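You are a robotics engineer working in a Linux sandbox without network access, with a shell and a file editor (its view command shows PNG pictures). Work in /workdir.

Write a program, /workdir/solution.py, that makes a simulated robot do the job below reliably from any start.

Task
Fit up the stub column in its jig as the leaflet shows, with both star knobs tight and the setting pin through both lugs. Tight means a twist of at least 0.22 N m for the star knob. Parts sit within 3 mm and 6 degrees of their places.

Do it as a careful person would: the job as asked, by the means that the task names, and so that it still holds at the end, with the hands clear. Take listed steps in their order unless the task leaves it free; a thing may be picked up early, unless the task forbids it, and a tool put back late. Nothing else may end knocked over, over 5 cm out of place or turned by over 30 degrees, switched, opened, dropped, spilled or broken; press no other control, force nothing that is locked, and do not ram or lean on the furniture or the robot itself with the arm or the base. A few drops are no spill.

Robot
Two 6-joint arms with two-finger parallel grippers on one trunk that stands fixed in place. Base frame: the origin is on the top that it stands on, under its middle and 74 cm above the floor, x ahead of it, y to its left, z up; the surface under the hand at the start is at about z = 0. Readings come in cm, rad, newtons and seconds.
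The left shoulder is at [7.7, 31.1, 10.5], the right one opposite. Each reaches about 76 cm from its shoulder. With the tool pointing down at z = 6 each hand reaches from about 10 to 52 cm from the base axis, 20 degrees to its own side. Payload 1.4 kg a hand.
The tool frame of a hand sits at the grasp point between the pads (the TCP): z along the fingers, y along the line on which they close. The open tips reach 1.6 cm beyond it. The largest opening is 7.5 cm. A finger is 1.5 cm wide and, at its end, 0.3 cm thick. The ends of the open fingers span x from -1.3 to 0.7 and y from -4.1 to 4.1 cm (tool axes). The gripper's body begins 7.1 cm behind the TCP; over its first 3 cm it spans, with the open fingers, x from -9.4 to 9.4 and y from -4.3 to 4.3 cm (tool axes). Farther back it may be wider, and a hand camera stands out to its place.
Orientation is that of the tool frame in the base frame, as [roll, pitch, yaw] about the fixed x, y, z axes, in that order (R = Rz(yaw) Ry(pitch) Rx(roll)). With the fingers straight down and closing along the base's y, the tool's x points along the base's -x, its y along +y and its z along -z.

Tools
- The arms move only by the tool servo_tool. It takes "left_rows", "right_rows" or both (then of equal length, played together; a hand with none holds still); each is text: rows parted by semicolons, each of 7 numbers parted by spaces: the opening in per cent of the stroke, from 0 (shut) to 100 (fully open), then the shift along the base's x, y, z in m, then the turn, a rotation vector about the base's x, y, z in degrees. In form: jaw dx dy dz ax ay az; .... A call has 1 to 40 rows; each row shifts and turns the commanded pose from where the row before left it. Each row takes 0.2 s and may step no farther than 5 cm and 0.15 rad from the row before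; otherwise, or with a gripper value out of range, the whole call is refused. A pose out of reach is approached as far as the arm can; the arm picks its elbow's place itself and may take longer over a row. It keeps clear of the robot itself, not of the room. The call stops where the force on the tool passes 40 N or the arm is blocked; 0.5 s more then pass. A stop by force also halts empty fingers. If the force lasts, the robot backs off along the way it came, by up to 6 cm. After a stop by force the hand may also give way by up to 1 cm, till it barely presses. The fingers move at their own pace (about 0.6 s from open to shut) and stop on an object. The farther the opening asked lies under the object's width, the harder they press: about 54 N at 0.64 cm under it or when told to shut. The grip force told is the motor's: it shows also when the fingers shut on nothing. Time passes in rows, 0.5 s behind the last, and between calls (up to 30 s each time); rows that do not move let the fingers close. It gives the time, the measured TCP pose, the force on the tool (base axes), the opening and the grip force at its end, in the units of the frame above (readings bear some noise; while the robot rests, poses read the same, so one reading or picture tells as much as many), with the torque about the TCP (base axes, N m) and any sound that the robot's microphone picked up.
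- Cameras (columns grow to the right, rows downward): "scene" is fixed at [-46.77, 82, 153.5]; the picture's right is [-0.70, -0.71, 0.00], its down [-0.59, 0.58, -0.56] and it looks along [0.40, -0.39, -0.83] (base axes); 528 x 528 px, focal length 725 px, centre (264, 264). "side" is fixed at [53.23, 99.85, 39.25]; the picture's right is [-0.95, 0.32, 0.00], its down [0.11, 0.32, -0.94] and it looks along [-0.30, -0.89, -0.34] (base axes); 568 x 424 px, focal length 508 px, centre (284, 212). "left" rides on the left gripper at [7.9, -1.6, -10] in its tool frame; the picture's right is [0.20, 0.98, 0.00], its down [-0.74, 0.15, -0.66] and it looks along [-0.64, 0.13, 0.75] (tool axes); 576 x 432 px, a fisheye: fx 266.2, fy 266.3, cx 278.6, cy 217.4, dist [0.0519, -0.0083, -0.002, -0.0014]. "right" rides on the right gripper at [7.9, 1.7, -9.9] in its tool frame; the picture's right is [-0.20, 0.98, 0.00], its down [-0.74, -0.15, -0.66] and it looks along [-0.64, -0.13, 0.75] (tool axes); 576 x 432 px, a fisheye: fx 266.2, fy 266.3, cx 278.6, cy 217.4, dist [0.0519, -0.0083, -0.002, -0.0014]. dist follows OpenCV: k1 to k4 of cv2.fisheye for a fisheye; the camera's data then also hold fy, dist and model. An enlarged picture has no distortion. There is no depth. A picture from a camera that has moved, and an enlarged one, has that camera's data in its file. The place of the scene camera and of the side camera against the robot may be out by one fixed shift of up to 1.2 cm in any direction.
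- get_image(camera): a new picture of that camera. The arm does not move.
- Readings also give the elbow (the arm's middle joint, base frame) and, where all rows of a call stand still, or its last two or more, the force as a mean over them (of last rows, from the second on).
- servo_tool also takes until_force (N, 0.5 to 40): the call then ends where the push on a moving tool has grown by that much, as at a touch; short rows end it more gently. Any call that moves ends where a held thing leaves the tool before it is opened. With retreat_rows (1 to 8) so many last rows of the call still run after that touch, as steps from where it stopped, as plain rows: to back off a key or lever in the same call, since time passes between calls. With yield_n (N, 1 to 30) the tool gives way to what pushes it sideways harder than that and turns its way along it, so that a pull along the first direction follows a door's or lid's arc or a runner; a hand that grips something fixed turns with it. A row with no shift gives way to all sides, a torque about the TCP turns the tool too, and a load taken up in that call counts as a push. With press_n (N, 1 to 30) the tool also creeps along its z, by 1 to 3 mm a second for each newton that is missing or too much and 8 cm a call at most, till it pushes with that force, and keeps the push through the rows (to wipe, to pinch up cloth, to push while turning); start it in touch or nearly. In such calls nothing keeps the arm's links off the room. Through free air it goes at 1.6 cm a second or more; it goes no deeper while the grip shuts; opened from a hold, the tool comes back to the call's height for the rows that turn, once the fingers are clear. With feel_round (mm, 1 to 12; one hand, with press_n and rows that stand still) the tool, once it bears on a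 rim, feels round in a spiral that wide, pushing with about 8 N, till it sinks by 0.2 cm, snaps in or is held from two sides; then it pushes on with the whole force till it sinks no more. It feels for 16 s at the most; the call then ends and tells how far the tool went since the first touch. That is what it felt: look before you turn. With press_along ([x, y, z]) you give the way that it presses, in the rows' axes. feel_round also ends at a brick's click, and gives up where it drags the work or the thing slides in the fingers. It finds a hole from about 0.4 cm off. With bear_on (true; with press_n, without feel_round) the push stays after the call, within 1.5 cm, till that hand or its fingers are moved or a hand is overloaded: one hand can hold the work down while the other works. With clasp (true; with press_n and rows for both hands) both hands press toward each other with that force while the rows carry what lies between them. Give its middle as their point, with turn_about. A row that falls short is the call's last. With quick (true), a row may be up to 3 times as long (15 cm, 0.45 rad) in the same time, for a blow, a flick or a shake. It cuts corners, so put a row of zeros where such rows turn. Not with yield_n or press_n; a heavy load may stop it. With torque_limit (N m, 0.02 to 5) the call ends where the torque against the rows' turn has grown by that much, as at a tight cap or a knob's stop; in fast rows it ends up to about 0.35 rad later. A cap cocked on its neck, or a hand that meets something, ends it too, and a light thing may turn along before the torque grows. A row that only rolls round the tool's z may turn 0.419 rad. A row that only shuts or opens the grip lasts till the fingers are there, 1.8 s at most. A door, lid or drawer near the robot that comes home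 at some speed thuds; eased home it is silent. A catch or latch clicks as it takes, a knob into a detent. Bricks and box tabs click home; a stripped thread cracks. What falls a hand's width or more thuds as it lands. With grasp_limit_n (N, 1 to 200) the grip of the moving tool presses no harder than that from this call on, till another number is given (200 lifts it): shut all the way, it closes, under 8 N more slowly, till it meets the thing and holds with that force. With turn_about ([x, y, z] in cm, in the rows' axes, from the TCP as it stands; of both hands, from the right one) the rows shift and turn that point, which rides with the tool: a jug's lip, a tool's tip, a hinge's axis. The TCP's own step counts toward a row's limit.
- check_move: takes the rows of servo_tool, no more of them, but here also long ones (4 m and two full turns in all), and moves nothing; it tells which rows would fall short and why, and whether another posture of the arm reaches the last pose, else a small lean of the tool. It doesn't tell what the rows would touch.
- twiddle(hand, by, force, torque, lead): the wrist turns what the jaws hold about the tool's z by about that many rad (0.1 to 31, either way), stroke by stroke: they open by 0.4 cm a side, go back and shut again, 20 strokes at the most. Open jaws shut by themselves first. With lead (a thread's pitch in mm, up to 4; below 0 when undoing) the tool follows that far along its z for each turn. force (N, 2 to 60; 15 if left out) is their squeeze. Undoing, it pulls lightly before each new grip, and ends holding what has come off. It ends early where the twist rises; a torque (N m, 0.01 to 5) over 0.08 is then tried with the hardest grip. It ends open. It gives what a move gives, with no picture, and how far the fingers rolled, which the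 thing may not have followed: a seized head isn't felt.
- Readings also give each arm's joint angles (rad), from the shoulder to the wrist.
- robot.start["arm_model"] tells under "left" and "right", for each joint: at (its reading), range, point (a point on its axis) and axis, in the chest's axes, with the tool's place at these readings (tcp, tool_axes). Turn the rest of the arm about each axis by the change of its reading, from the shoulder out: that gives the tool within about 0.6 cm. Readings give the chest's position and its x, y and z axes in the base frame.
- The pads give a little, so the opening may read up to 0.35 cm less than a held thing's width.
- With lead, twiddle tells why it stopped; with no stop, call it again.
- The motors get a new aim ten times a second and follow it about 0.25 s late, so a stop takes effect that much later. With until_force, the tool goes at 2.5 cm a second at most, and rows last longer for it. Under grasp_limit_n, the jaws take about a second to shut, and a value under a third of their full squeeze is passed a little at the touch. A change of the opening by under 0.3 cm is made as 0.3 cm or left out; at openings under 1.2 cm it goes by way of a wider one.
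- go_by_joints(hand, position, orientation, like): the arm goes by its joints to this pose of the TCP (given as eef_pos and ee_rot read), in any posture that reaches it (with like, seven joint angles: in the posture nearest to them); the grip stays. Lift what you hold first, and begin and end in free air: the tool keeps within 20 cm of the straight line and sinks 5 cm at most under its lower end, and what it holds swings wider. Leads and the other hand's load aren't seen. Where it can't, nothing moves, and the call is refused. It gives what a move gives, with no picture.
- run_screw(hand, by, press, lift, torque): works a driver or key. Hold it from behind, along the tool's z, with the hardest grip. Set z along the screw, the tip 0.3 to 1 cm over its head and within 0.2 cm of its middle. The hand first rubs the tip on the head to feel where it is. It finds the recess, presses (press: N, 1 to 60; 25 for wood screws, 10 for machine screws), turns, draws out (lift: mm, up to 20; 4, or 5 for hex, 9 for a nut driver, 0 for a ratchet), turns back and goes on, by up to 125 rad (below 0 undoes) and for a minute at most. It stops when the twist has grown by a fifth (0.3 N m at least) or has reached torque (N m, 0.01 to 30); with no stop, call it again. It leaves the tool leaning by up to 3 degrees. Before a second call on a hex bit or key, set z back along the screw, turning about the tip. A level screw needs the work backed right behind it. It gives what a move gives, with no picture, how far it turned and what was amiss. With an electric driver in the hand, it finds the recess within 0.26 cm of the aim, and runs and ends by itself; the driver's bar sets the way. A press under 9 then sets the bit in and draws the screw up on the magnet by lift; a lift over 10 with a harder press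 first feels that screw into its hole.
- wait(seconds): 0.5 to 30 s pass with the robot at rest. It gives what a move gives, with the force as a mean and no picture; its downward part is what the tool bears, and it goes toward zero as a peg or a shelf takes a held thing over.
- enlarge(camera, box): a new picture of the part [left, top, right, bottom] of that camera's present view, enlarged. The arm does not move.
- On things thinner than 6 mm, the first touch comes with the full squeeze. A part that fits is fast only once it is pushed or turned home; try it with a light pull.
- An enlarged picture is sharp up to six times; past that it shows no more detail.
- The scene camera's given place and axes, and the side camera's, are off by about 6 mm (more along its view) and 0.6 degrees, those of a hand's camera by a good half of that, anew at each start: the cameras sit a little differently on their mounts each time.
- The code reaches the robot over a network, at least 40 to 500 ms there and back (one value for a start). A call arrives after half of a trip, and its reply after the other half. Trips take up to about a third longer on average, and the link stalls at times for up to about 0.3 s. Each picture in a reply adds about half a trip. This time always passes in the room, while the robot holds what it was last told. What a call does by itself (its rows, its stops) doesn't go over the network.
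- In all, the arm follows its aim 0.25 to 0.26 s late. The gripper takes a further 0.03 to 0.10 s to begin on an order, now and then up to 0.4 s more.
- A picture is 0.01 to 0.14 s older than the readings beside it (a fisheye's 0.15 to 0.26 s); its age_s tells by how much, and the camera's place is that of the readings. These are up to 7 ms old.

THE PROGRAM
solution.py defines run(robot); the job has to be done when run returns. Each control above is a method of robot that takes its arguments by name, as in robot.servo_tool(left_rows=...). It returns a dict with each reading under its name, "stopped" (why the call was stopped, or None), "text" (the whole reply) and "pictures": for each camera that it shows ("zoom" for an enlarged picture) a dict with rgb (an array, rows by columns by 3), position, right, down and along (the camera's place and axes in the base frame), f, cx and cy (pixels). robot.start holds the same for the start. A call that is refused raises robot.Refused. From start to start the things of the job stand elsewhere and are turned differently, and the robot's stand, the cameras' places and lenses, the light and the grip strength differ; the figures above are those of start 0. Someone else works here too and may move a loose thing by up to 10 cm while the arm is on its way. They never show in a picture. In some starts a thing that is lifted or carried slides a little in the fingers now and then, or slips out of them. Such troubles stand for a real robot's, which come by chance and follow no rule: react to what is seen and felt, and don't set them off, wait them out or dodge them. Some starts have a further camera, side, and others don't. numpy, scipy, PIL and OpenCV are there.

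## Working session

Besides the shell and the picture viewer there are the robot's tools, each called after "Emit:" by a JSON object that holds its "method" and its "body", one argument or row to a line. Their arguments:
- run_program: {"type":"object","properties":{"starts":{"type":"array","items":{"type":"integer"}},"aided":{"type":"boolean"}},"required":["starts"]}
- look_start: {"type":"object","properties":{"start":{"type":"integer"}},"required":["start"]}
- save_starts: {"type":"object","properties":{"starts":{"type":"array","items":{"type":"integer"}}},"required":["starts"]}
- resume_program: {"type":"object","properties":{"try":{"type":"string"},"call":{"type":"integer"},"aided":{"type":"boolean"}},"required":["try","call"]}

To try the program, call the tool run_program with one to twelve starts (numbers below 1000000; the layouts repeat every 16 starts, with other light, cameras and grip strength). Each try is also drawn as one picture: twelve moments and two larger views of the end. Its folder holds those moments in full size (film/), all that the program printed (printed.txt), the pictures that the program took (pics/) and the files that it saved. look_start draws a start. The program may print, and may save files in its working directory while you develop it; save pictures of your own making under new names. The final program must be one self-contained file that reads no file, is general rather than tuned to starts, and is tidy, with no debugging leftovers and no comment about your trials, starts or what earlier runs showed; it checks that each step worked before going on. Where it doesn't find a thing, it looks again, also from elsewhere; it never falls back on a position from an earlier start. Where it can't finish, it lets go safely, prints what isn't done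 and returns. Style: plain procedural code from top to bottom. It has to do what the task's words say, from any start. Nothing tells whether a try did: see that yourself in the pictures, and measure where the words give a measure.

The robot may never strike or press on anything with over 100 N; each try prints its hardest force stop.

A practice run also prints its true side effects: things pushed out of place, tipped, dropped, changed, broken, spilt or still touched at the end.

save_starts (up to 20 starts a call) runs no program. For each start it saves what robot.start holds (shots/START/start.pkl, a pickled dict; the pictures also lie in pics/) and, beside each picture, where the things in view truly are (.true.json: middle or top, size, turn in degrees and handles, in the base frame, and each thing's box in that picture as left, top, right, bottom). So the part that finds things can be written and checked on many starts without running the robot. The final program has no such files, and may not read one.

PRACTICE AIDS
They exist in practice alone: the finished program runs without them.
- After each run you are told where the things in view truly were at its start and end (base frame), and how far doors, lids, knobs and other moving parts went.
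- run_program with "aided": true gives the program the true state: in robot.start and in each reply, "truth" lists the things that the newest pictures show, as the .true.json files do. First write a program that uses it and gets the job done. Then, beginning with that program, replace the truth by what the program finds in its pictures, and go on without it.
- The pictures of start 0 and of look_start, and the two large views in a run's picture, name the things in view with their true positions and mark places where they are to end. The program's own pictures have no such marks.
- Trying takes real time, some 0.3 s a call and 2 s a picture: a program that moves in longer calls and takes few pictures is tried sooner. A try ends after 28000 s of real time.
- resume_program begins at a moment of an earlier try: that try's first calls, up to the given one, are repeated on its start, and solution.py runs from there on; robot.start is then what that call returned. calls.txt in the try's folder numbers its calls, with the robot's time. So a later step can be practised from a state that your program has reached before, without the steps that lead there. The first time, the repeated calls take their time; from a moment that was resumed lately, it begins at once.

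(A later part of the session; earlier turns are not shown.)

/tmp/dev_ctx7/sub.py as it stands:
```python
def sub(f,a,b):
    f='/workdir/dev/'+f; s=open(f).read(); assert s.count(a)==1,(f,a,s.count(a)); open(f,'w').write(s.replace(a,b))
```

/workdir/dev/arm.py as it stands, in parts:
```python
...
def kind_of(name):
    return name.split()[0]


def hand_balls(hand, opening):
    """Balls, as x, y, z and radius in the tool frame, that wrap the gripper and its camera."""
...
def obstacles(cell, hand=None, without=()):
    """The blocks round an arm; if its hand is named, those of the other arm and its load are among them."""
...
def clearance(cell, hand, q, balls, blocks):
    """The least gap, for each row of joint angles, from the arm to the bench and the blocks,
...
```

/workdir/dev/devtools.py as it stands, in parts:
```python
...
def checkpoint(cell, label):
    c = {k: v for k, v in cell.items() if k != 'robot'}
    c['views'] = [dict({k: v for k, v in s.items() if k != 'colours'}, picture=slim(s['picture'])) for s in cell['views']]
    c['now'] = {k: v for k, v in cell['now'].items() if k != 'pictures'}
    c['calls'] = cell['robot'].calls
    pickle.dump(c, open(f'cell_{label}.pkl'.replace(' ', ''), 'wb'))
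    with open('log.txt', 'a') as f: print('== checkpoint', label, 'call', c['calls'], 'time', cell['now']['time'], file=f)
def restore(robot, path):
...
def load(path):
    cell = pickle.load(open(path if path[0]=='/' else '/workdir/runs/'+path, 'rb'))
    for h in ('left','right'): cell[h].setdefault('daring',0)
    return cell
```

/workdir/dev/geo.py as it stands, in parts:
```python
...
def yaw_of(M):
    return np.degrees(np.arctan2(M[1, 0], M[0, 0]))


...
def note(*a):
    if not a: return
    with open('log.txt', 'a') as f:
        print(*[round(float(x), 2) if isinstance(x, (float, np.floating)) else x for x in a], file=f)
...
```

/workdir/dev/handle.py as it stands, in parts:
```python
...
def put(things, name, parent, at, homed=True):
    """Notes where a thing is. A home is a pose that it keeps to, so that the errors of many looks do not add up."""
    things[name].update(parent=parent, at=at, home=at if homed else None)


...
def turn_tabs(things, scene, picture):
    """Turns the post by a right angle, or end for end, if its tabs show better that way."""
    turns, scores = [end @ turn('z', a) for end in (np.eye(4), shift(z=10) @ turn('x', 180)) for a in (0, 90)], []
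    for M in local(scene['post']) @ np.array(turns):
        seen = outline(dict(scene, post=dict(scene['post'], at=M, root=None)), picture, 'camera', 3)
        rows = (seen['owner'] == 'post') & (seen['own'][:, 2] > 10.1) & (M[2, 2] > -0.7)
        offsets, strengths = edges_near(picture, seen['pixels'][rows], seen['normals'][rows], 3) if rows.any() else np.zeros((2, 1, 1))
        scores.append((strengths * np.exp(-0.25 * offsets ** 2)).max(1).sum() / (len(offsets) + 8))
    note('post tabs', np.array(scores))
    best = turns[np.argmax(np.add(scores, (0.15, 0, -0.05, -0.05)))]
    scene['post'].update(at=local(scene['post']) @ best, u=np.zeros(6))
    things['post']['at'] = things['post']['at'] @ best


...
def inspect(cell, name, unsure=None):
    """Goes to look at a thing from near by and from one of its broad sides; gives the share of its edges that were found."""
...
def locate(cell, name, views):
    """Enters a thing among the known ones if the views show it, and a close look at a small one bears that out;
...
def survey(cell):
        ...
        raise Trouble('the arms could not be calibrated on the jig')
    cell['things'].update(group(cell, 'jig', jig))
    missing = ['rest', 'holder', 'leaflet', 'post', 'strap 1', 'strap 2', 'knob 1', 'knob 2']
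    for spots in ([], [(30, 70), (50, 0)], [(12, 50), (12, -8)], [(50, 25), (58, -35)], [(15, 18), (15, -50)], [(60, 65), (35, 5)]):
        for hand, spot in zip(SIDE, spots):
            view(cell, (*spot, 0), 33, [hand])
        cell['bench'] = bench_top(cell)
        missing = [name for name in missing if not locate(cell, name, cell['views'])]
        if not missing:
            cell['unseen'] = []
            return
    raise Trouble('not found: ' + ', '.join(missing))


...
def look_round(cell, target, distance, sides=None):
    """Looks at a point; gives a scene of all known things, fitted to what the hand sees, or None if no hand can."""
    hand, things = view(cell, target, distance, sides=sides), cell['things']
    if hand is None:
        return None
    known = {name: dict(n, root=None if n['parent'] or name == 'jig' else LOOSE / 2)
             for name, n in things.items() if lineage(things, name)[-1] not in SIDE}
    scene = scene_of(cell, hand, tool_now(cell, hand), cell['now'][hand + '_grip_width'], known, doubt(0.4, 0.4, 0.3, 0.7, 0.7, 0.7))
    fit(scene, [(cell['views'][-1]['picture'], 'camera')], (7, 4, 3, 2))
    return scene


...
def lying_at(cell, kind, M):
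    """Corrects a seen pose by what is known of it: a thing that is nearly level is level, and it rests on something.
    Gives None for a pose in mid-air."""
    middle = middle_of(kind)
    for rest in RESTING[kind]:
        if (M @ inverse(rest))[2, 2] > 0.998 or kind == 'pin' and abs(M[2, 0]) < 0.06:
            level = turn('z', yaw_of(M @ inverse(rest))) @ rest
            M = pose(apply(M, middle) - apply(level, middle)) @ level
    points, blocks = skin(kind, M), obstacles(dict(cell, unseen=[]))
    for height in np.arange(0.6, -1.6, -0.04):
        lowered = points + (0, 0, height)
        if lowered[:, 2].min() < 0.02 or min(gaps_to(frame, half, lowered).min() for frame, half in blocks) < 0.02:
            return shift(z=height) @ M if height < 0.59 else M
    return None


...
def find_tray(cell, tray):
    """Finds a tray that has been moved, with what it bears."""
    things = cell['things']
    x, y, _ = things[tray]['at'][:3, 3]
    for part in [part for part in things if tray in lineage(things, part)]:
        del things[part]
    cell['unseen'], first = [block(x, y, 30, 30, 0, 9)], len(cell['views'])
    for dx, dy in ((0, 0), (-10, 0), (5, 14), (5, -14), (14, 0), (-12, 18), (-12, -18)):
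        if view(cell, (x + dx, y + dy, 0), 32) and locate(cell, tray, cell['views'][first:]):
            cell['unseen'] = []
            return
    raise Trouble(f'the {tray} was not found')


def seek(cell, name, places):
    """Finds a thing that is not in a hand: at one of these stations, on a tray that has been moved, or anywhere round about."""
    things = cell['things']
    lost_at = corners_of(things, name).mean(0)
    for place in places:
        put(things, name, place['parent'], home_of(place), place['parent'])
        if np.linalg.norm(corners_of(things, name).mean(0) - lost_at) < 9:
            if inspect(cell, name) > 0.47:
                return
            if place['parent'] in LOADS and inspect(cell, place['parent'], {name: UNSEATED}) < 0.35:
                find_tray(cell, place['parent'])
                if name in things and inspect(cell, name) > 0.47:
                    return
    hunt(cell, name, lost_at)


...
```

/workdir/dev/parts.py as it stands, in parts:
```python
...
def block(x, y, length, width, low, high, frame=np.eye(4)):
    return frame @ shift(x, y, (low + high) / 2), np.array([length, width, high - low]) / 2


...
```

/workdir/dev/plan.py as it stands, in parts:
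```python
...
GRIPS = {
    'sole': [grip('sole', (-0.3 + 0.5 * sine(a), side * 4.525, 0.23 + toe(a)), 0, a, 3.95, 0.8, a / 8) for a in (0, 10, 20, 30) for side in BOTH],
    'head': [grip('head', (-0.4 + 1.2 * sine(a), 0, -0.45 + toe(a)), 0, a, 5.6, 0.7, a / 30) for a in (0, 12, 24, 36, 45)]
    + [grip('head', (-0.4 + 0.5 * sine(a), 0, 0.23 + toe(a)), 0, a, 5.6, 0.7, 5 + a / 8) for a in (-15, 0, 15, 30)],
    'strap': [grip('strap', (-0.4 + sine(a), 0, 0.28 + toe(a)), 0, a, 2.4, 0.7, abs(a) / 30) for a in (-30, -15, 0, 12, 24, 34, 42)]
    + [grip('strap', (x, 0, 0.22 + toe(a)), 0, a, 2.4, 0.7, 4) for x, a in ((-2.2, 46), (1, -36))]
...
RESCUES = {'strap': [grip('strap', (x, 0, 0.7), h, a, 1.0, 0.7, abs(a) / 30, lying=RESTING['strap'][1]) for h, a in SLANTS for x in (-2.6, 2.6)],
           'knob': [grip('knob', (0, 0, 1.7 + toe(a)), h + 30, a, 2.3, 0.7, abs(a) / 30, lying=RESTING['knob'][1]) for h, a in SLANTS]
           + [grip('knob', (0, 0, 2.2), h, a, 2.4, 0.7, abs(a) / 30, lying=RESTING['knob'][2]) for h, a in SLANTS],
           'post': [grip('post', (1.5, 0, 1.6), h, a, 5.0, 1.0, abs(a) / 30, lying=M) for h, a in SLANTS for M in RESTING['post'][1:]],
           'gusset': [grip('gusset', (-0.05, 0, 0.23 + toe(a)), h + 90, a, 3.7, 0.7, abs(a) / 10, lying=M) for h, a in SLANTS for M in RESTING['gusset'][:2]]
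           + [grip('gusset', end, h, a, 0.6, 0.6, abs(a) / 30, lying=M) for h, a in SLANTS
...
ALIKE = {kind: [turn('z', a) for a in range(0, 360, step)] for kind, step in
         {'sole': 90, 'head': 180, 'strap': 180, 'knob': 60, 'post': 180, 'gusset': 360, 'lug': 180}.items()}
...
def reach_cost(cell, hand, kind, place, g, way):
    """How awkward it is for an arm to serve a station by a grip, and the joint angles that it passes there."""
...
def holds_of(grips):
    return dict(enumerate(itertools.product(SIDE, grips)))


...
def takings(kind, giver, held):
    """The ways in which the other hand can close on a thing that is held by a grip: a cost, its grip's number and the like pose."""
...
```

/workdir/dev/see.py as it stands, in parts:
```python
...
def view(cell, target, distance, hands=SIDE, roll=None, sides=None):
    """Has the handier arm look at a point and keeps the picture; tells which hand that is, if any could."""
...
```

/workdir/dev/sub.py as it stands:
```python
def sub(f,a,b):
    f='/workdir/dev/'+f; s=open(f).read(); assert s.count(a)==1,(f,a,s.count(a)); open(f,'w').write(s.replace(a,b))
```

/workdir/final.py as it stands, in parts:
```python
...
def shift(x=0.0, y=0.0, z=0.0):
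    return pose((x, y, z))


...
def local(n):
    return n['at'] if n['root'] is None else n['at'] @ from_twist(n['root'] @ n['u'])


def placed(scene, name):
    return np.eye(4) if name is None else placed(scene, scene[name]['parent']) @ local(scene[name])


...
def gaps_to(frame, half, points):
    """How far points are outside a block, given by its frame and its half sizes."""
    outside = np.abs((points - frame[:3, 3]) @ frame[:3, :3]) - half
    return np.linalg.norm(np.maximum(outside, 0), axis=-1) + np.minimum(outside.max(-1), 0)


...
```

```bash
cd /workdir; cat dev/plan.py
```

```text
from find import *

# ---------------------------------------------------------------- choosing hands and grips

def sine(degrees):
    return np.sin(np.radians(degrees))


def toe(lean):
    """How far the lowest corner of a leaning finger lies under the middle of its end."""
    return max(0.5 * sine(lean), -0.76 * sine(lean))


def grip(kind, end, heading, lean, width, spare, cost, lying=np.eye(4), roll=0):
    """A way to hold a thing that stands, or lies at the given pose: the middle of the fingers' ends, and the hand's slant.
    Its exits are the moves, along the fingers or straight up, that take the fingers clear of the thing."""
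    tool, exits = inverse(lying) @ aimed(end, heading, lean) @ flat(0, 0, -1.6, roll), []
    fingers = hand_balls('left', 0)[:, :3] * (1, 0, 1)
    for way in [(0, 0, -1)] + [(lying @ tool)[2, :3]] * (lean != 0):
        shifts = np.outer(np.arange(1.5, 9, 0.25), way)
        points = apply(tool, fingers + shifts[:, None])
        gaps = np.min([gaps_to(frame, half, points).min(1) for frame, half in BLOCKS[kind]], 0)
        exits.append(pose(shifts[np.argmax(gaps > 1.1)]))
    if abs(lean) < 15:
        exits.append(exits[-1] @ shift(z=1.6) @ turn('y', -9) @ shift(z=-1.6))
    return {'tool': tool, 'lean': lean, 'upright': lying[2, 2] > 0.9, 'exits': exits,
            'width': width, 'opening': min(width + 2 * spare, STROKE), 'cost': cost, 'slack': 0.0}


GRIPS = {
    'sole': [grip('sole', (-0.3 + 0.5 * sine(a), side * 4.525, 0.23 + toe(a)), 0, a, 3.95, 0.8, a / 8) for a in (0, 10, 20, 30) for side in BOTH],
    'head': [grip('head', (-0.4 + 1.2 * sine(a), 0, -0.45 + toe(a)), 0, a, 5.6, 0.7, a / 30) for a in (0, 12, 24, 36, 45)]
    + [grip('head', (-0.4 + 0.5 * sine(a), 0, 0.23 + toe(a)), 0, a, 5.6, 0.7, 5 + a / 8) for a in (-15, 0, 15, 30)],
    'strap': [grip('strap', (-0.4 + sine(a), 0, 0.28 + toe(a)), 0, a, 2.4, 0.7, abs(a) / 30) for a in (-30, -15, 0, 12, 24, 34, 42)]
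    + [grip('strap', (x, 0, 0.22 + toe(a)), 0, a, 2.4, 0.7, 4) for x, a in ((-2.2, 46), (1, -36))]
    + [grip('strap', (0, -0.4 + 0.5 * sine(a), 0.28 + toe(a)), 90, a, 7.0, 0.3, 6 + abs(a) / 30) for a in (-36, -18, 0, 20, 40)],
    'knob': [grip('knob', (0.9 * sine(a), 0, 0.5), 0, a, 3.3, 0.95, abs(a) / 30) for a in (-28, -14, 0, 12, 24, 36, 44)],
    'post': [grip('post', apply(turn('z', h), (x, 0, z)), h, a, 5.0, 1.0, abs(a - 15) / 30 + (a > 60)) for h in (0, 90) for x, z, a in
             ((-0.6, 6.8, 0), (0, 6.8, 15), (0.6, 6.8, 30), (1.1, 6.8, 45), (1.3, 7.0, 60), (0.6, 7.8, 70))],
    'gusset': [grip('gusset', (-0.85, 0, 2.7), 180, a, 0.6, 0.6, abs(a - 45) / 15) for a in (38, 45, 54)]
    + [grip('gusset', (-0.9, 0, 2.7), 180, a, 0.6, 0.6, 0.5 + abs(a) / 30) for a in (-24, -12, 0, 12, 24)]
    + [grip('gusset', (-0.6, 0, 3.2), 0, a, 0.6, 0.6, 1 + abs(a) / 15) for a in (-20, -10, 0)]
    + [grip('gusset', (x, 0, z), 0, a, 0.6, 0.6, 2 + a / 10) for x, z, a in ((0.1, 2.6, 7), (0.6, 1.8, 11))],
    'lug': [grip('lug', (-0.5 + 1.8 * sine(a), 0, 1.6 + 0.6 * sine(a)), 0, a, 0.6, 0.5, abs(a) / 45) for a in (-15, 0, 15, 30, 45)]
    + [grip('lug', (0, 0, 3.0), 0, a, 0.6, 0.5, a / 30) for a in (52, 58)],
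    'pin': [grip('pin', (x, 0, -0.55), 0, a, 1.2, 0.5, abs(a - 45) / 20) for x, a in ((-3.6, 32), (-3.4, 45), (-3.3, 56))]
    + [grip('pin', (-3.4, 0, -0.55), 180, a, 1.2, 0.5, 1.5) for a in (0, -15, -30)]
    + [grip('pin', (-3.2, 0, toe(a) - 0.37), 0, a, 1.2, 0.5, 6) for a in (30, 42)]
    + [grip('pin', (-3.3, 0, toe(a) - 0.37), 180, a, 1.2, 0.5, 6) for a in (0, -15, -30)]}

# Grips on the post's top from any side, good only to fetch it from afar.
FETCHES = [grip('post', apply(turn('z', h), (x, 0, z)), h, a, 6.0, 0.75, 3 - 3 * x) for h in range(0, 360, 6)
           for x, z, a in ((0.8, 8.4, 68), (0.6, 9.3, 78), (0, 9.5, 80), (-0.4, 9.5, 80), (-1, 9.5, 77))]

# The poses in which a thing can come to rest on a flat top, and grips that take it up from those that are not upright.
RESTING = {'sole': [np.eye(4)], 'head': [np.eye(4)], 'pin': [shift(z=0.627)],
           'strap': [np.eye(4), shift(0, 0.5, 1.2) @ turn('x', 90)],
           'knob': [np.eye(4), shift(z=2.4) @ turn('x', 180), shift(0, 1.2, 1.76) @ turn('x', 90)],
           'post': [np.eye(4)] + [shift(5, 0, 2.5) @ turn('y', -90) @ turn('z', a) for a in (0, 90)],
           'gusset': [shift(0, 0.88 * a, 0.29) @ turn('x', 90 * a) for a in BOTH]
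           + [shift(z=1.9) @ turn('y', -90), shift(z=2.11) @ turn('y', 113.4), shift(z=0.56)],
           'lug': [shift(0, 0.8, 0.29) @ turn('x', 90), shift(z=2.2) @ turn('y', 90), shift(z=4.4) @ turn('y', 180), shift(z=0.56)]}
SLANTS = [(heading, lean) for heading in (0, 180) for lean in (-30, -15, 0, 15, 30, 42)]
RESCUES = {'strap': [grip('strap', (x, 0, 0.7), h, a, 1.0, 0.7, abs(a) / 30, lying=RESTING['strap'][1]) for h, a in SLANTS for x in (-2.6, 2.6)],
           'knob': [grip('knob', (0, 0, 1.7 + toe(a)), h + 30, a, 2.3, 0.7, abs(a) / 30, lying=RESTING['knob'][1]) for h, a in SLANTS]
           + [grip('knob', (0, 0, 2.2), h, a, 2.4, 0.7, abs(a) / 30, lying=RESTING['knob'][2]) for h, a in SLANTS],
           'post': [grip('post', (1.5, 0, 1.6), h, a, 5.0, 1.0, abs(a) / 30, lying=M) for h, a in SLANTS for M in RESTING['post'][1:]],
           'gusset': [grip('gusset', (-0.05, 0, 0.23 + toe(a)), h + 90, a, 3.7, 0.7, abs(a) / 10, lying=M) for h, a in SLANTS for M in RESTING['gusset'][:2]]
           + [grip('gusset', end, h, a, 0.6, 0.6, abs(a) / 30, lying=M) for h, a in SLANTS
              for end, M in zip([(-0.4, 0, 1.8), (0.4, 0, 1.6)], RESTING['gusset'][2:])],
           'lug': [grip('lug', (0, 0, 0.23 + toe(a)), h + 90, a, 4.4, 0.7, abs(a) / 10, lying=RESTING['lug'][0]) for h, a in SLANTS]
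           + [grip('lug', end, h, a, 0.6, 0.6, abs(a) / 30, lying=M) for h, a in SLANTS
              for end, M in zip([(0.3, 0, 2.4), (0, 0, 3.5)], RESTING['lug'][1:])]}

# The turns that leave a thing looking the same.
ALIKE = {kind: [turn('z', a) for a in range(0, 360, step)] for kind, step in
         {'sole': 90, 'head': 180, 'strap': 180, 'knob': 60, 'post': 180, 'gusset': 360, 'lug': 180}.items()}
ALIKE['pin'] = [turn('xz', (roll, a)) for a in (0, 180) for roll in (0, -15, 15, -30, 30, -45, 45, -60, 60)]

# How high a thing's frame is when it stands on the bench, and how far it is lifted to be clear of its place.
FOOT = {'sole': 0, 'head': 0, 'strap': 0, 'knob': 0, 'post': 0, 'gusset': 0.56, 'lug': 0.56}
LIFT = {'sole': 3.2, 'head': 2.2, 'strap': 3.3, 'knob': 2.6, 'post': 2.4, 'gusset': 2.4, 'lug': 2.0, 'pin': 2.0}

# How far apart along their fingers two hands begin and end when they pass a thing on.
APART = 6.5


def station(parent, at, **marks):
    return {'parent': parent, 'at': at, **marks}


GOALS = {'sole': [station('jig', shift(z=2))],
         'strap': [station('jig', flat(a * 4.5, a * 9, 2.6, 90)) for a in BOTH],
         'knob': [station('jig', shift(a * 4.5, a * 9, 3.6), strokes=(120,)) for a in BOTH],
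         'post': [station('sole', turn('z', 90))],
         'gusset': [station('sole', turn('z', a) @ shift(4.5, 0, 0.6)) for a in range(0, 360, 90)],
         'head': [station('post', shift(z=10))],
         'lug': [station('head', shift(0, a * 1.6, 0.6)) for a in BOTH],
         'pin': [station('head', flat(0, 0, 3.2, 90))]}


def where(cell, place):
    return placed(cell['things'], place['parent']) @ place['at']


def lifted(kind, place, M, more=0.0):
    """The pose from which a held thing goes to M at a station: a gusset keeps off the post, the pin comes endwise."""
    if kind == 'pin' and place['parent'] == 'head':
        return shift(z=0.4 * more) @ M @ shift(-place.get('endwise', 7.6) - 0.5 * more)
    height = (LIFT[kind] if place['parent'] or place.get('perched') else 1.2) + more
    return shift(z=height) @ M @ shift(0.2 * height * (kind == 'gusset' and place['parent'] == 'sole'))


def reach_cost(cell, hand, kind, place, g, way):
    """How awkward it is for an arm to serve a station by a grip, and the joint angles that it passes there."""
    M = where(cell, place) @ way['alike']
    tool = M @ g['tool']
    if way['stroke'] and tool[2, 2] > -0.89:
        return np.inf, None
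    strokes = [M @ turn('z', -a) @ g['tool'] for a in np.arange(way['stroke'] + 15, 20, -45)]
    q = [joints_for(cell[hand], passed) for passed in [tool, lifted(kind, place, M) @ g['tool'], tool @ way['exit']] + strokes]
    room = min(leeway(cell[hand], angles) for angles in q) + g['slack'] / 8
    if room < 0.03:
        return np.inf, None
    cost = g['cost'] / 2 + 30 * (1 - way['exit'][2, 2]) + abs(tool[2, 1]) * (3 if place['parent'] == 'holder' else 1)
    bend = min(angles[2] for angles in q)
    cost += 0.12 / room + 0.12 / (bend - 0.2) ** 2 + np.interp(bend, (0.5, 0.75), (6, 0)) + 0.4 * abs(q[0][4]) + 0.2 * abs(q[0][5])
    if way['stroke']:
        cost += abs(g['lean']) / 8 + 3e4 / way['stroke'] ** 2 - 1.5
    return cost, np.vstack([np.linspace(q[0], end, 12)[[1, 6, 11]] for end in q[1:3]] + q[3:])


def crowding_cost(cell, hand, q, g, blocks):
    """Grows as the fingers, or with a wider berth the rest of the arm, come near to other things."""
    balls = np.unique(np.vstack([hand_balls(hand, g['opening']), hand_balls(hand, g['width'])]), axis=0)
    gap, berth = (clearance(cell, hand, q, balls[rows], blocks).min() + g['slack'] for rows in (balls[:, 3] == 0, balls[:, 3] > 0))
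    return 0.2 / gap + 1.2 / (berth - 0.3) if gap > 0.05 and berth > 0.5 else np.inf


def ways_at(cell, name, place, holds, alikes=None):
    """The best way in which each hold, a hand and a grip, can serve a station:
    its cost, the thing's like pose, the fingers' exit and, for a knob, the stroke."""
    kind, ways, blocks = kind_of(name), {}, obstacles(cell, without=[name])
    for k, (hand, g) in holds.items():
        tries = [{'alike': alike, 'exit': out, 'stroke': stroke} for alike in alikes or ALIKE[kind]
                 for out in g['exits'] for stroke in place.get('strokes', (0,))]
        least = np.inf
        for cost, q, way in sorted(((*reach_cost(cell, hand, kind, place, g, way), way) for way in tries), key=lambda entry: entry[0])[:16]:
            if cost + 0.6 < least:
                cost += crowding_cost(cell, hand, q, g, blocks)
                if cost < least:
                    least, ways[k] = cost, dict(way, cost=cost)
    return ways


def cheapest(here, there):
    """The cost of the best single carry between two stations, and its hold."""
    return min(((here[k]['cost'] + there[k]['cost'], k) for k in here if k in there), default=(np.inf, None))


def bare_spots(cell, name, radius, near):
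    """Points of the bench with so much room round them for a thing, the handiest first."""
    room = cv2.distanceTransform((cell['bench'] * ~taken(cell, [name])).astype(np.uint8), cv2.DIST_L2, 5) * CELL
    spots = GROUND[::8, 32::8][room[::8, 32::8] > max(radius, {'sole': 10.5, 'head': 6.5}.get(name, 0))]
    reach = np.linalg.norm(spots[:, None] - [(6, 30), (6, -30)], axis=2).min(1)
    start, end = (np.linalg.norm(spots - point, axis=1) for point in (placed(cell['things'], name)[:2, 3], near))
    chosen = []
    for spot in spots[np.argsort(end + 0.3 * start + 2 * np.maximum(22 - reach, 0))]:
        if len(chosen) < 70 and all(np.linalg.norm(spot - before) > 5 for before in chosen):
            chosen.append(spot)
    return chosen


def bench_stops(cell, name, goal):
    """Stations on the bare bench at which a thing can wait for a new grip."""
    kind = kind_of(name)
    spots = bare_spots(cell, name, 4.8, where(cell, goal)[:2, 3]) if kind in FOOT else []
    return [station(None, flat(*spot, FOOT[kind], yaw)) for spot in spots for yaw in range(0, 360 // len(ALIKE[kind]), 30)]


def holds_of(grips):
    return dict(enumerate(itertools.product(SIDE, grips)))


def present_hold(cell, name):
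    """The hand that holds a thing, and the grip as it truly is."""
    thing = cell['things'][name]
    return thing['parent'], dict(thing['grip'], tool=inverse(thing['at']), cost=0, slack=0.2)


def choose(cell, name, goal, stops=None):
    """The first carry of the best way to the goal, straight or, if stops are given, by one of them or by the bare bench
    for a new grip: its cost, hand and grip, the way at the start, the station and the way there."""
    thing, kind = cell['things'][name], kind_of(name)
    holds = holds_of(GRIPS[kind])
    there = ways_at(cell, name, goal, holds)
    if thing['parent'] in SIDE:
        holds[-1], here = present_hold(cell, name), {-1: {'cost': 1}} if thing['grip']['upright'] else {}
        there |= ways_at(cell, name, goal, {-1: holds[-1]})
    else:
        here = ways_at(cell, name, thing, holds)
    for k, way in (*here.items(), *there.items()):
        way['cost'] += 2.5 * cell['failures'].count((name, holds[k][0], holds[k][1]['lean']))
    direct, key = cheapest(here, there)
    best, place, ways = direct, goal, there
    if best > 9 and here and there and stops is not None:
        for count, stop in enumerate(stops + bench_stops(cell, name, goal)):
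            via = ways_at(cell, name, stop, {k: holds[k] for k in here})
            first, first_key = cheapest(here, via)
            if first < best:
                second, _ = cheapest(ways_at(cell, name, stop, {k: holds[k] for k in there if k >= 0}), there)
                cost = first + second + (stop['parent'] is None) * FOOT[kind] * 3
                if cost < best and second < direct - 1:
                    best, key, place, ways = cost, first_key, stop, via
            if best < 9 + count / 8:
                break
    if key is None:
        return {}
    return {'cost': best, 'hand': holds[key][0], 'grip': holds[key][1], 'from': here[key], 'place': place, 'to': ways[key]}


def takings(kind, giver, held):
    """The ways in which the other hand can close on a thing that is held by a grip: a cost, its grip's number and the like pose."""
    blocks, found = hand_blocks(giver, held['width'], held['tool']) + hand_blocks(giver, held['opening'], held['tool']), []
    for (k, g), alike in itertools.product(enumerate(GRIPS[kind]), ALIKE[kind]):
        tools = np.array([alike @ g['tool'] @ shift(z=-back) for back in (0, 1.5, 3, APART)])
        balls = carried(tools, np.vstack([hand_balls(other(giver), g[key]) for key in ('width', 'opening')]))
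        gap = min((gaps_to(frame, half, balls[..., :3]) - 1.3 * balls[..., 3]).min() for frame, half in blocks)
        if gap > 0.15:
            found.append((1.5 / gap, k, alike))
    return sorted(found, key=lambda entry: entry[0])


def choose_rescue(cell, name):
    """The best way to take up a thing, however it lies, so that the other hand can take it over."""
    kind, plans = kind_of(name), []
    if cell['things'][name]['parent'] in SIDE:
        return dict(zip(('hand', 'grip'), present_hold(cell, name)))
    holds = holds_of(GRIPS[kind] + RESCUES.get(kind, []))
    for k, way in ways_at(cell, name, cell['things'][name], holds).items():
        hand, g = holds[k]
        for cost, _, _ in takings(kind, hand, g)[:1]:
            cost += way['cost'] + 2.5 * cell['failures'].count((name, hand, g['lean']))
            plans.append({'cost': cost, 'hand': hand, 'grip': g, 'from': way})
    return min(plans, key=lambda plan: plan['cost'], default={})


def choose_fetch(cell, name):
    """How a hand best gets hold of the post where it stands out of good reach."""
    holds = holds_of(FETCHES if name == 'post' else [])
    ways = ways_at(cell, name, cell['things'][name], holds, [np.eye(4)])
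    plans = [{'cost': way['cost'], 'hand': holds[k][0], 'grip': holds[k][1], 'from': way, 'fetch': True} for k, way in ways.items()]
    return min(plans, key=lambda plan: plan['cost'], default={})


def choose_drag(cell, name):
    """How the shut fingertips best press their lowest corner on a low thing's middle, where a strap or a knob has a hole,
    and draw it to where it is easily taken."""
    kind, thing = kind_of(name), cell['things'][name]
    points, blocks = skin(kind, thing['at']), obstacles(cell, without=[name])
    if thing['parent'] or kind == 'sole' or np.ptp(points[:, 2]) > 7:
        return {}
    top = np.r_[apply(thing['at'], middle_of(kind))[:2], points[:, 2].max() + 0.5]

    def press(heading, lean, roll):
        tips = apply(aimed((0, 0, 0), heading, lean) @ turn('z', roll), list(itertools.product((0.37, -0.75), (-0.3, 0.3), [0])))
        return grip(kind, top - tips[tips[:, 2] < tips[:, 2].min() + 0.05].mean(0), heading, lean, 0, 0, 9 / abs(lean), thing['at'], roll)

    presses = holds_of(itertools.starmap(press, itertools.product(range(0, 360, 20), (-38, -22, 22, 42), (0, -45, 45, -68, 68))))
    here, plans = ways_at(cell, name, thing, presses, [np.eye(4)]), []
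    presses = {k: presses[k] for k in sorted(here, key=lambda k: here[k]['cost'])[:12]}
    inland = GROUND[cv2.erode(cell['bench'], np.ones((30, 30))) > 0]
    for far, angle in itertools.product((3, 6, 10, 14), range(0, 360, 30)):
        step = apply(turn('z', angle), (far, 0, 0))
        path = points[::3] + np.linspace((0, 0, 0.15), step + (0, 0, 0.15), 2 * far)[:, None]
        if np.abs(inland - (top + step)[:2]).max(1).min() < 1 and all(gaps_to(frame, half, path).min() > 0 for frame, half in blocks):
            halfway, end = (station(None, pose(part * step) @ thing['at']) for part in (0.5, 1))
            takes = sorted(way['cost'] for way in ways_at(cell, name, end, holds_of(GRIPS[kind] + RESCUES.get(kind, []))).values())
            on_the_way = ways_at(cell, name, halfway, presses, [np.eye(4)])
            cost, k = cheapest(here, ways_at(cell, name, end, {k: presses[k] for k in on_the_way}, [np.eye(4)]))
            if k is not None:
                cost += far / 4 + np.minimum(takes + [40] * 3, 40)[:3].mean()
                plans.append({'cost': cost, 'hand': presses[k][0], 'grip': presses[k][1], 'from': here[k], 'drag': step})
    return min(plans, key=lambda plan: plan['cost'], default={})


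def next_move(cell, name, goal, stops, stuck):
    """The plan for a thing's next move. The arms' margins from their own limits are lessened only where there is none."""
    for daring in (0, 0.7, 1.4):
        for hand in SIDE:
            cell[hand]['daring'] = daring
        if ways_at(cell, name, goal, holds_of(GRIPS[kind_of(name)])):
            plan = choose(cell, name, goal, stops) or choose_rescue(cell, name)
            if cell['things'][name]['parent'] not in SIDE and (stuck or plan.get('cost', np.inf) > 25):
                plan = choose_drag(cell, name) or choose_fetch(cell, name) or plan
            if plan:
                return plan
    raise Trouble(f'no hand can take the {name} from where it is to its place')


def choose_meeting(cell, name, goal):
    """Where two hands best pass a held thing on: the giver's joint angles, and the taker's grip and way."""
    kind, (giver, held) = kind_of(name), present_hold(cell, name)
    taker, rng = other(giver), np.random.default_rng(len(cell['failures']))
    there = ways_at(cell, name, goal, {k: (taker, g) for k, g in enumerate(GRIPS[kind])})
    options = sorted(((cost + there.get(k, {'cost': 8 + GRIPS[kind][k]['cost']})['cost'], GRIPS[kind][k], alike)
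                      for cost, k, alike in takings(kind, giver, held)), key=lambda option: option[0])[:8]

    def strain(hand, tool):
        q = [joints_for(cell[hand], tool @ shift(z=-back)) for back in (0, APART)]
        room = min(leeway(cell[hand], angles) for angles in q)
        return (0.5 / room + 0.5 / q[0][2] ** 2, np.array(q)) if room > 0.15 else (np.inf, None)

    choices = []
    for R in Rotation.random(8000, random_state=rng).as_matrix():
        M = pose(rng.uniform((18, -18, 10), (42, 18, 32)), R)
        first, giving = strain(giver, M @ held['tool'])
        for cost, g, alike in options if first < np.inf else []:
            second, taking = strain(taker, M @ alike @ g['tool'])
            choices += [(cost + first + second + M[2, 3] / 10, giving, taking, g, alike)] * int(second < np.inf)
    blocks = obstacles(cell)
    for cost, giving, taking, g, alike in sorted(choices, key=lambda choice: choice[0]):
        giver_arm = arm_blocks(cell, giver, giving[0])
        if (clearance(cell, giver, giving, load_balls(cell, giver), blocks).min() > 2.5
                and clearance(cell, taker, taking, hand_balls(taker, g['opening']), blocks + giver_arm[:3]).min() > 2.5):
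            note('MEET', giver, cost, len(choices), g['lean'], giving[0], taking[0])
            return giving[0], g, {'alike': alike, 'exit': shift(z=-APART)}
    raise Trouble(f'the {name} cannot be passed to the other hand')
```

```bash
cd /workdir; cat > /tmp/e1.py <<'EOF'
import sys; sys.path.insert(0,'/workdir/dev')
from sub import sub
sub('handle.py', """    note('post tabs', np.array(scores))
    best = turns[np.argmax(np.add(scores, (0.15, 0, -0.05, -0.05)))]
    scene['post'].update(at=local(scene['post']) @ best, u=np.zeros(6))
    things['post']['at'] = things['post']['at'] @ best
""", """    scores = 0.7 * things['post'].get('tabs', 0) + np.array(scores)
    note('post tabs', scores)
    best = np.argmax(scores + (0.15, 0, 0, 0))
    scene['post'].update(at=local(scene['post']) @ turns[best], u=np.zeros(6))
    things['post'].update(at=things['post']['at'] @ turns[best], tabs=scores[np.arange(4) ^ best])
""")
sub('handle.py', '''"""Turns the post by a right angle, or end for end, if its tabs show better that way."""''',
 '''"""Turns the post by a right angle, or end for end, if its tabs have shown better that way in the last few looks."""''')
sub('handle.py', """            if inspect(cell, name) > 0.47:
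                return
            if place""", """            if inspect(cell, name) > 0.47:
                put(things, name, place['parent'], things[name]['at'], place['parent'])
                return
            if place""")
sub('handle.py', """    hand, things = view(cell, target, distance, sides=sides), cell['things']
""", """    cell['views'].clear()
    hand, things = view(cell, target, distance, sides=sides), cell['things']
""")
sub('handle.py', """    cell['unseen'], first = [block(x, y, 30, 30, 0, 9)], len(cell['views'])
""", """    cell.update(unseen=[block(x, y, 30, 30, 0, 9)], views=[])
""")
sub('handle.py', "locate(cell, tray, cell['views'][first:])", "locate(cell, tray, cell['views'])")
sub('handle.py', """        if not missing:
            cell['unseen'] = []
""", """        if not missing:
            cell.update(unseen=[], views=[])
""")
sub('devtools.py', "'time', cell['now']['time'], file=f)", "'time', cell['now']['time'], 'MB', __import__('resource').getrusage(0).ru_maxrss//1024, file=f)")
EOF
python /tmp/e1.py; cat dev/find.py; ls runs/039_start24[59]/cell_giveup*
```

```text
from see import *

# ---------------------------------------------------------------- finding things on the bench

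CELL = 0.4
GROUND = np.stack(np.meshgrid(np.arange(-4, 100, CELL), np.arange(-75, 95, CELL)), -1)

# What rides on the two trays, in their frames.
LOADS = {'rest': {'sole': shift(0, -5.25, 2), 'head': shift(0, 7.75, 2)},
         'holder': {**{f'gusset {k + 1}': flat(-4.25, 7.5 - 5 * k, 2, 180) for k in range(4)},
                    **{f'lug {k + 1}': shift(4.25, 7.5 - 5 * k, 2) for k in range(2)}, 'pin': shift(4.25, -5.5, 3.43)}}

# How a thing shows from above: its colour, at which heights, where, and the turn after which it looks the same.
SIGNS = {'jig': ('grey', [2], [oblong(0, 0, 19, 30)], 180),
         'leaflet': ('grey', [0.3], [oblong(1.2, 0, 2, 42)], 150),
         'rest': ('grey', [2.6], [oblong(0, -5.25, 13, 13), oblong(0, 7.75, 9.4, 5.6)], 360),
         'holder': ('brass', [3.45], [oblong(4.25, -5.5, 8.4, 1.2)], 360),
         'post': ('red', [1.5, 5, 8.5], [oblong(0, 0, 5, 5)], 90),
         'strap': ('black', [0.8], [oblong(0, 0, 7, 2.4)], 180),
         'knob': ('red', [2], [circle(0, 0, 1.8)], 7.5)}


def colour_maps(cell, seen):
    """Sorts a picture's pixels by how they differ from the bench's wood; 'clear' leaves out the gripper."""
    if 'colours' not in seen:
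        picture, mount = seen['picture'], cell[seen['hand']]['mount']
        height, width = picture['rgb'].shape[:2]
        clear = in_picture(picture, np.stack(np.meshgrid(np.arange(width), np.arange(height)), -1)).astype(np.uint8)
        for triangle in joined([fingers_mesh(seen['opening'], 0.15), PALM])['triangles']:
            rim = np.linspace(triangle, np.roll(triangle, -1, 0), 6).transpose(1, 0, 2).reshape(-1, 3)
            cv2.fillPoly(clear, [project(picture, apply(inverse(mount), rim)).astype(np.int32)], 0)
        r, g, b = np.log(cv2.GaussianBlur(picture['rgb'].astype(np.float32), (0, 0), 0.8) + 6).transpose(2, 0, 1)
        values = np.stack([r - g, g - b, g], -1)
        likely = (clear > 0) & (values[..., 1] > 0.2) & (values[..., 0] < 0.6) & (values[..., 2] > 4.1)
        red, yellow, light = (values - np.median(values[likely if likely.any() else clear > 0], 0)).transpose(2, 0, 1)
        grey = np.clip((-yellow - red - 0.2) / 0.2, 0, 1)
        maps = {'clear': clear, 'grey': grey, 'black': grey * np.clip((-light - 0.2) / 0.3, 0, 1),
                'wood': (np.abs(red) < 0.15) & (np.abs(yellow) < 0.15), 'red': np.clip((red - 0.25) / 0.2, 0, 1),
                'brass': np.clip((yellow - 0.3) / 0.3, 0, 1) * (red < 0.5)}
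        seen['colours'] = {colour: shown.astype(np.float16) for colour, shown in maps.items()}
    return seen['colours']


def plan_view(cell, views, colour, level):
    """The bench from above at one height: 1 where the views show the colour, -1 where not, 0 where unseen."""
    total, weight = 0, 1e-7
    for seen in views:
        P = apply(inverse(tool_of(cell, seen) @ cell[seen['hand']]['mount']), np.dstack([GROUND, np.full(GROUND.shape[:2], level)]))
        pixels = (project(seen['picture'], P) - 0.5).astype(np.float32)
        shown, clear = (cv2.remap(colour_maps(cell, seen)[key].astype(np.float32), pixels, None, cv2.INTER_LINEAR) for key in (colour, 'clear'))
        trust = clear * (P[..., 2] > 0) / np.linalg.norm(P, axis=2) ** 3
        total, weight = total + trust * (2 * shown - 1), weight + trust
    return (total / weight).astype(np.float32)


def bench_top(cell):
    """Which cells of the ground lie on the bench: the hull of its largest stretch of wood."""
    wood = cv2.morphologyEx((plan_view(cell, cell['views'], 'wood', 0) > 0.3).astype(np.uint8), cv2.MORPH_OPEN, np.ones((7, 7)))
    patches = [c for c in cv2.findContours(wood, cv2.RETR_EXTERNAL, cv2.CHAIN_APPROX_SIMPLE)[0] if cv2.contourArea(c) > 2000]
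    if not patches:
        return np.ones_like(wood)
    return cv2.fillConvexPoly(np.zeros_like(wood), cv2.convexHull(np.vstack(patches)), 1)


def taken(cell, without=()):
    """Which cells of the ground lie under the robot's stand or a known thing."""
    mask = np.zeros(GROUND.shape[:2], np.uint8)
    for frame, half in obstacles(dict(cell, unseen=[]), without=without):
        corners = apply(frame, np.array(list(itertools.product(BOTH, repeat=3))) * (half + 0.3))
        cv2.fillConvexPoly(mask, cv2.convexHull(((corners[:, :2] - GROUND[0, 0]) / CELL).round().astype(np.int32)), 1)
    return mask > 0


def candidates(cell, views, kind, count, without=()):
    """The poses at which the plan view is most like the thing's sign, each with its score."""
    colour, levels, patches, period = SIGNS[kind]
    plan = np.min([plan_view(cell, views, colour, level) for level in levels], 0)
    plan[taken(cell, without)] = -0.5
    half = int(np.abs(np.vstack(patches)).max() * 1.3 / CELL) + 6
    yaws, scores = np.arange(0, period, 3 if half > 40 else 7.5) - period // 2, []
    for yaw in yaws:
        inside = np.zeros((2 * half + 1, 2 * half + 1), np.uint8)
        for patch in patches:
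            cv2.fillPoly(inside, [np.round((patch @ turn('z', yaw)[:2, :2].T / CELL + half) * 16).astype(np.int32)], 1, shift=4)
        ring = cv2.dilate(inside, cv2.getStructuringElement(cv2.MORPH_ELLIPSE, (9, 9))) - inside
        if kind == 'leaflet':
            back, aside = ((np.indices(inside.shape).T - half) @ turn('z', yaw)[:2, :2] * CELL).T.transpose(0, 2, 1)
            ring = ring * (back < 1.5) * np.where(np.abs(aside) > 21, 8, 1)
        scores.append(cv2.filter2D(plan, -1, (inside / inside.sum() - ring / ring.sum()).astype(np.float32) / 2))
    scores, found = np.array(scores) * cv2.erode(cell['bench'], np.ones((15, 15)), borderValue=0), []
    for _ in range(count):
        k, row, column = np.unravel_index(scores.argmax(), scores.shape)
        found.append((flat(*GROUND[row, column], 0, yaws[k]), scores[k, row, column]))
        alike = np.abs(wrap(yaws - yaws[k], period)) < 91
        scores[alike, max(row - 8, 0):row + 9, max(column - 8, 0):column + 9] = -1
    return found


def scene_of(cell, hand, tool, opening, things, unsure):
    """The things, with the hand at a pose about as unsure as given, its fingers and its camera."""
    scene = {name: dict(n, u=np.zeros(6)) for name, n in things.items()}
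    scene[hand] = node(None, tool, root=unsure)
    scene['fingers'] = node(hand, np.eye(4), joined([fingers_mesh(opening, 0.05), PALM]), traced=False)
    scene['camera'] = node(hand, cell[hand]['mount'])
    return scene


def calibrate_joints(cell, jig):
    """Finds the joints' offsets and the jig's pose from all the views that show the jig."""
    sightings = []
    for seen in cell['views']:
        hand = seen['hand']
        if 'on jig' not in seen:
            scene = scene_of(cell, hand, tool_of(cell, seen), seen['opening'], {'jig': node(None, jig, MESH['jig'])}, doubt(1, 1, 0.6, 3, 3, 3))
            seen['on jig'] = None
            if len(outline(scene, seen['picture'], 'camera', 5)['own']) > 130:
                search(scene, hand, seen['picture'], 'camera')
                fit(scene, [(seen['picture'], 'camera')], (6, 4, 3, 2))
                note('jig view', hand, share(scene['jig']), scene['jig']['expected'])
                if share(scene['jig']) > 0.45:
                    spread = 4 * scene[hand]['covariance'] + doubt(0.07, 0.07, 0.07, 0.15, 0.15, 0.15) ** 2
                    seen['on jig'] = inverse(jig) @ placed(scene, hand), np.linalg.inv(np.linalg.cholesky(spread))
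        if seen['on jig']:
            sightings.append((hand, seen['joints'], *seen['on jig']))

    def arms(x):
        """The readings are true where a hand starts, so the offsets go with a shift of the arm's foot."""
        for hand, part in zip(SIDE, x[3:].reshape(2, 9)):
            offsets, q = np.radians(part[:6]), cell[hand]['first joints']
            ends = links(DRAWN[hand], np.array([q, q + offsets]))[-1][:, :3, 3]
            yield hand, dict(cell[hand], offsets=offsets, foot=DRAWN[hand]['foot'] + ends[0] - ends[1] + part[6:])

    def misses(x):
        arm, M = dict(arms(x)), jig @ flat(x[0], x[1], 0, x[2])
        rows = [weight @ to_twist(inverse(M @ tool) @ links(arm[hand], q + arm[hand]['offsets'])[-1]) for hand, q, tool, weight in sightings]
        return np.concatenate(rows + [x / np.r_[5, 5, 5, np.tile([0.35, 0.8, 2, 4, 1.2, 2.5, 0.12, 0.12, 0.2], 2)]])

    x = least_squares(misses, np.zeros(21), loss='soft_l1').x
    cell.update(arms(x))
    note('offsets', x[3:], 'rms', np.sqrt(np.mean(misses(x) ** 2)), 'jig', (jig @ flat(x[0], x[1], 0, x[2]))[:2, 3], yaw_of(jig) + x[2])
    return jig @ flat(x[0], x[1], 0, x[2]), {hand: sum(s[0] == hand for s in sightings) for hand in SIDE}


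def group(cell, name, M):
    """The nodes of a thing at a pose, with what it still bears."""
    nodes = {name: node(None, M, MESH[kind_of(name)])}
    return nodes | {part: dict(node(name, at, MESH[kind_of(part)]), home=at) for part, at in LOADS.get(name, {}).items() if part not in cell['things']}


def confirm(cell, views, name, M):
    """Fits a candidate to the two views that show most of it; gives its pose and the share of its edges found."""
    scenes = []
    for seen in views:
        scene = scene_of(cell, seen['hand'], tool_of(cell, seen), seen['opening'], group(cell, name, M), doubt(0.2, 0.2, 0.2, 0.3, 0.3, 0.3))
        scenes.append((len(outline(scene, seen['picture'], 'camera', 3)['own']), scene, seen['picture']))
    results = [(M, 0.0)]
    for count, scene, picture in sorted(scenes, key=lambda entry: -entry[0])[:2]:
        if count > 15:
            scene[name]['root'] = doubt(0.8, 0.8, yaw={'knob': 20, 'post': 25, 'strap': 6}.get(kind_of(name), 2.5))
            search(scene, name, picture, 'camera', count=500)
            fit(scene, [(picture, 'camera')], (4, 3, 2), 3)
            nodes = [scene[part] for part in group(cell, name, M)]
            results.append((placed(scene, name), sum(n['matched'] for n in nodes) / max(sum(n['expected'] for n in nodes), 15)))
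    return max(results, key=lambda result: result[1])
runs/039_start245/cell_giveupknob2.pkl
runs/039_start245/cell_giveuppost.pkl
runs/039_start249/cell_giveupgusset3.pkl
runs/039_start249/cell_giveupknob1.pkl
```

```bash
cd /workdir; cat > /tmp/e2.py <<'EOF'
import sys; sys.path.insert(0,'/workdir/dev')
from handle import *
from devtools import load
import collections
np.set_printoptions(precision=2,suppress=True)
for f,name in (('039_start245/cell_giveupknob2.pkl','knob 2'),('039_start249/cell_giveupknob1.pkl','knob 1'),('039_start249/cell_giveupgusset3.pkl','gusset 3')):
    cell=load(f); t=cell['things'][name]; kind=kind_of(name)
    print(f, t['parent'], t.get('perched')); print(t['at'][:3])
    print({n:placed(cell['things'],n)[:3,3] for n in ('jig','holder')}, yaw_of(placed(cell['things'],'holder')))
    holds=holds_of(GRIPS[kind]+RESCUES.get(kind,[]))
    blocks=obstacles(cell,without=[name]); rows=[]
    for k,(hand,g) in holds.items():
        for alike in ALIKE[kind]:
            for out in g['exits']:
                cost,q=reach_cost(cell,hand,kind,t,g,{'alike':alike,'exit':out,'stroke':0})
                if q is not None:
                    balls = np.unique(np.vstack([hand_balls(hand, g['opening']), hand_balls(hand, g['width'])]), axis=0)
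                    gap, berth = (clearance(cell, hand, q, balls[r], blocks).min() for r in (balls[:, 3] == 0, balls[:, 3] > 0))
                    rows.append((min(gap-.05,berth-.5),round(gap,2),round(berth,2),hand,g['lean'],g['width'],round(cost,1),len(takings(kind,hand,g)) if min(gap-.05,berth-.5)>-.3 else None))
    for r in sorted(rows,key=lambda r:-r[0])[:5]: print(r[1:])
EOF
cd /tmp && python /tmp/e2.py
```

```text
039_start245/cell_giveupknob2.pkl None False
[[ 1.    0.09  0.01 35.73]
 [-0.09  0.99  0.07 -5.33]
 [-0.01 -0.07  1.   -0.89]]
{'jig': array([31.95, 14.98,  0.  ]), 'holder': array([ 33.64, -16.92,   0.  ])} -1.0437666258223712
(np.float64(-0.42), np.float64(1.64), 'right', 0, 3.3, np.float64(1.0), None)
(np.float64(-0.42), np.float64(1.64), 'right', 0, 3.3, np.float64(1.1), None)
(np.float64(-0.42), np.float64(1.64), 'left', 0, 3.3, np.float64(0.8), None)
(np.float64(-0.43), np.float64(1.64), 'left', 0, 3.3, np.float64(1.3), None)
(np.float64(-0.45), np.float64(1.56), 'right', 0, 3.3, np.float64(0.9), None)
039_start249/cell_giveupknob1.pkl None True
[[-0.3   0.95  0.   27.67]
 [-0.95 -0.3   0.   16.2 ]
 [ 0.    0.    1.    1.78]]
{'jig': array([32.03, 15.1 ,  0.  ]), 'holder': array([ 26.94, -15.07,   0.  ])} -15.941808729607494
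(np.float64(-0.08), np.float64(6.18), 'left', 0, 3.3, np.float64(0.4), 0)
(np.float64(-0.08), np.float64(6.18), 'left', 0, 3.3, np.float64(0.7), 0)
(np.float64(-0.08), np.float64(6.07), 'left', 0, 3.3, np.float64(0.5), 0)
(np.float64(-0.08), np.float64(6.07), 'left', 0, 3.3, np.float64(0.8), 0)
(np.float64(-0.08), np.float64(6.12), 'left', 0, 3.3, np.float64(0.6), 0)
039_start249/cell_giveupgusset3.pkl None False
[[-0.31  0.    0.95 22.59]
 [-0.95 -0.   -0.31 -1.64]
 [ 0.   -1.    0.    0.21]]
{'jig': array([32.03, 15.1 ,  0.  ]), 'holder': array([ 27.05, -15.05,   0.  ])} -15.7304978646124
(np.float64(-0.87), np.float64(2.51), 'left', 15, 3.7, np.float64(1.2), None)
(np.float64(-0.87), np.float64(2.5), 'right', 15, 3.7, np.float64(1.3), None)
(np.float64(-0.88), np.float64(2.51), 'left', 15, 3.7, np.float64(1.2), None)
(np.float64(-0.9), np.float64(1.8), 'right', 0, 3.7, np.float64(1.1), None)
(np.float64(-0.9), np.float64(2.5), 'right', 15, 3.7, np.float64(1.3), None)
```

```bash
cd /workdir; cat > /tmp/e1.py <<'EOF'
import sys; sys.path.insert(0,'/workdir/dev')
from sub import sub
sub('handle.py', """    for height in np.arange(0.6, -1.6, -0.04):
        lowered = points + (0, 0, height)
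        if lowered[:, 2].min() < 0.02 or min(gaps_to(frame, half, lowered).min() for frame, half in blocks) < 0.02:
            return shift(z=height) @ M if height < 0.59 else M
    return None
""", """    heights = np.arange(1.3, -1.6, -0.04)
    touches = np.array([min(P[:, 2].min(), *(gaps_to(frame, half, P).min() for frame, half in blocks)) < 0.02
                        for P in points + heights[:, None, None] * (0, 0, 1)])
    landings = heights[1:][touches[1:] & ~touches[:-1]]
    if len(landings):
        return shift(z=min(landings, key=abs)) @ M
    return M if touches.any() else None
""")
EOF
python /tmp/e1.py; python dev/build.py; cat dev/head.txt; cp final.py solution.py; python -c "
import ast;ast.parse(open('/workdir/solution.py').read())"; python -m pyflakes solution.py 2>&1 | head
```

```text
[] 2496 lines; longest 181
"""Fits up the stub column: sole, straps, star knobs, post, gussets, head, lugs and setting pin.

The hand cameras find each thing by fitting its known edges to their pictures. The same fits calibrate the arms
on the jig, guide every grip and every seating, and check each step. Lengths are in cm and angles in degrees,
but for joint angles and twists, which are in rad.
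"""
import contextlib
import itertools
import os

os.environ['OPENBLAS_NUM_THREADS'] = '1'

import cv2
import numpy as np
from scipy.optimize import least_squares
from scipy.spatial.transform import Rotation

cv2.setNumThreads(1)
python3.13: No module named pyflakes
```

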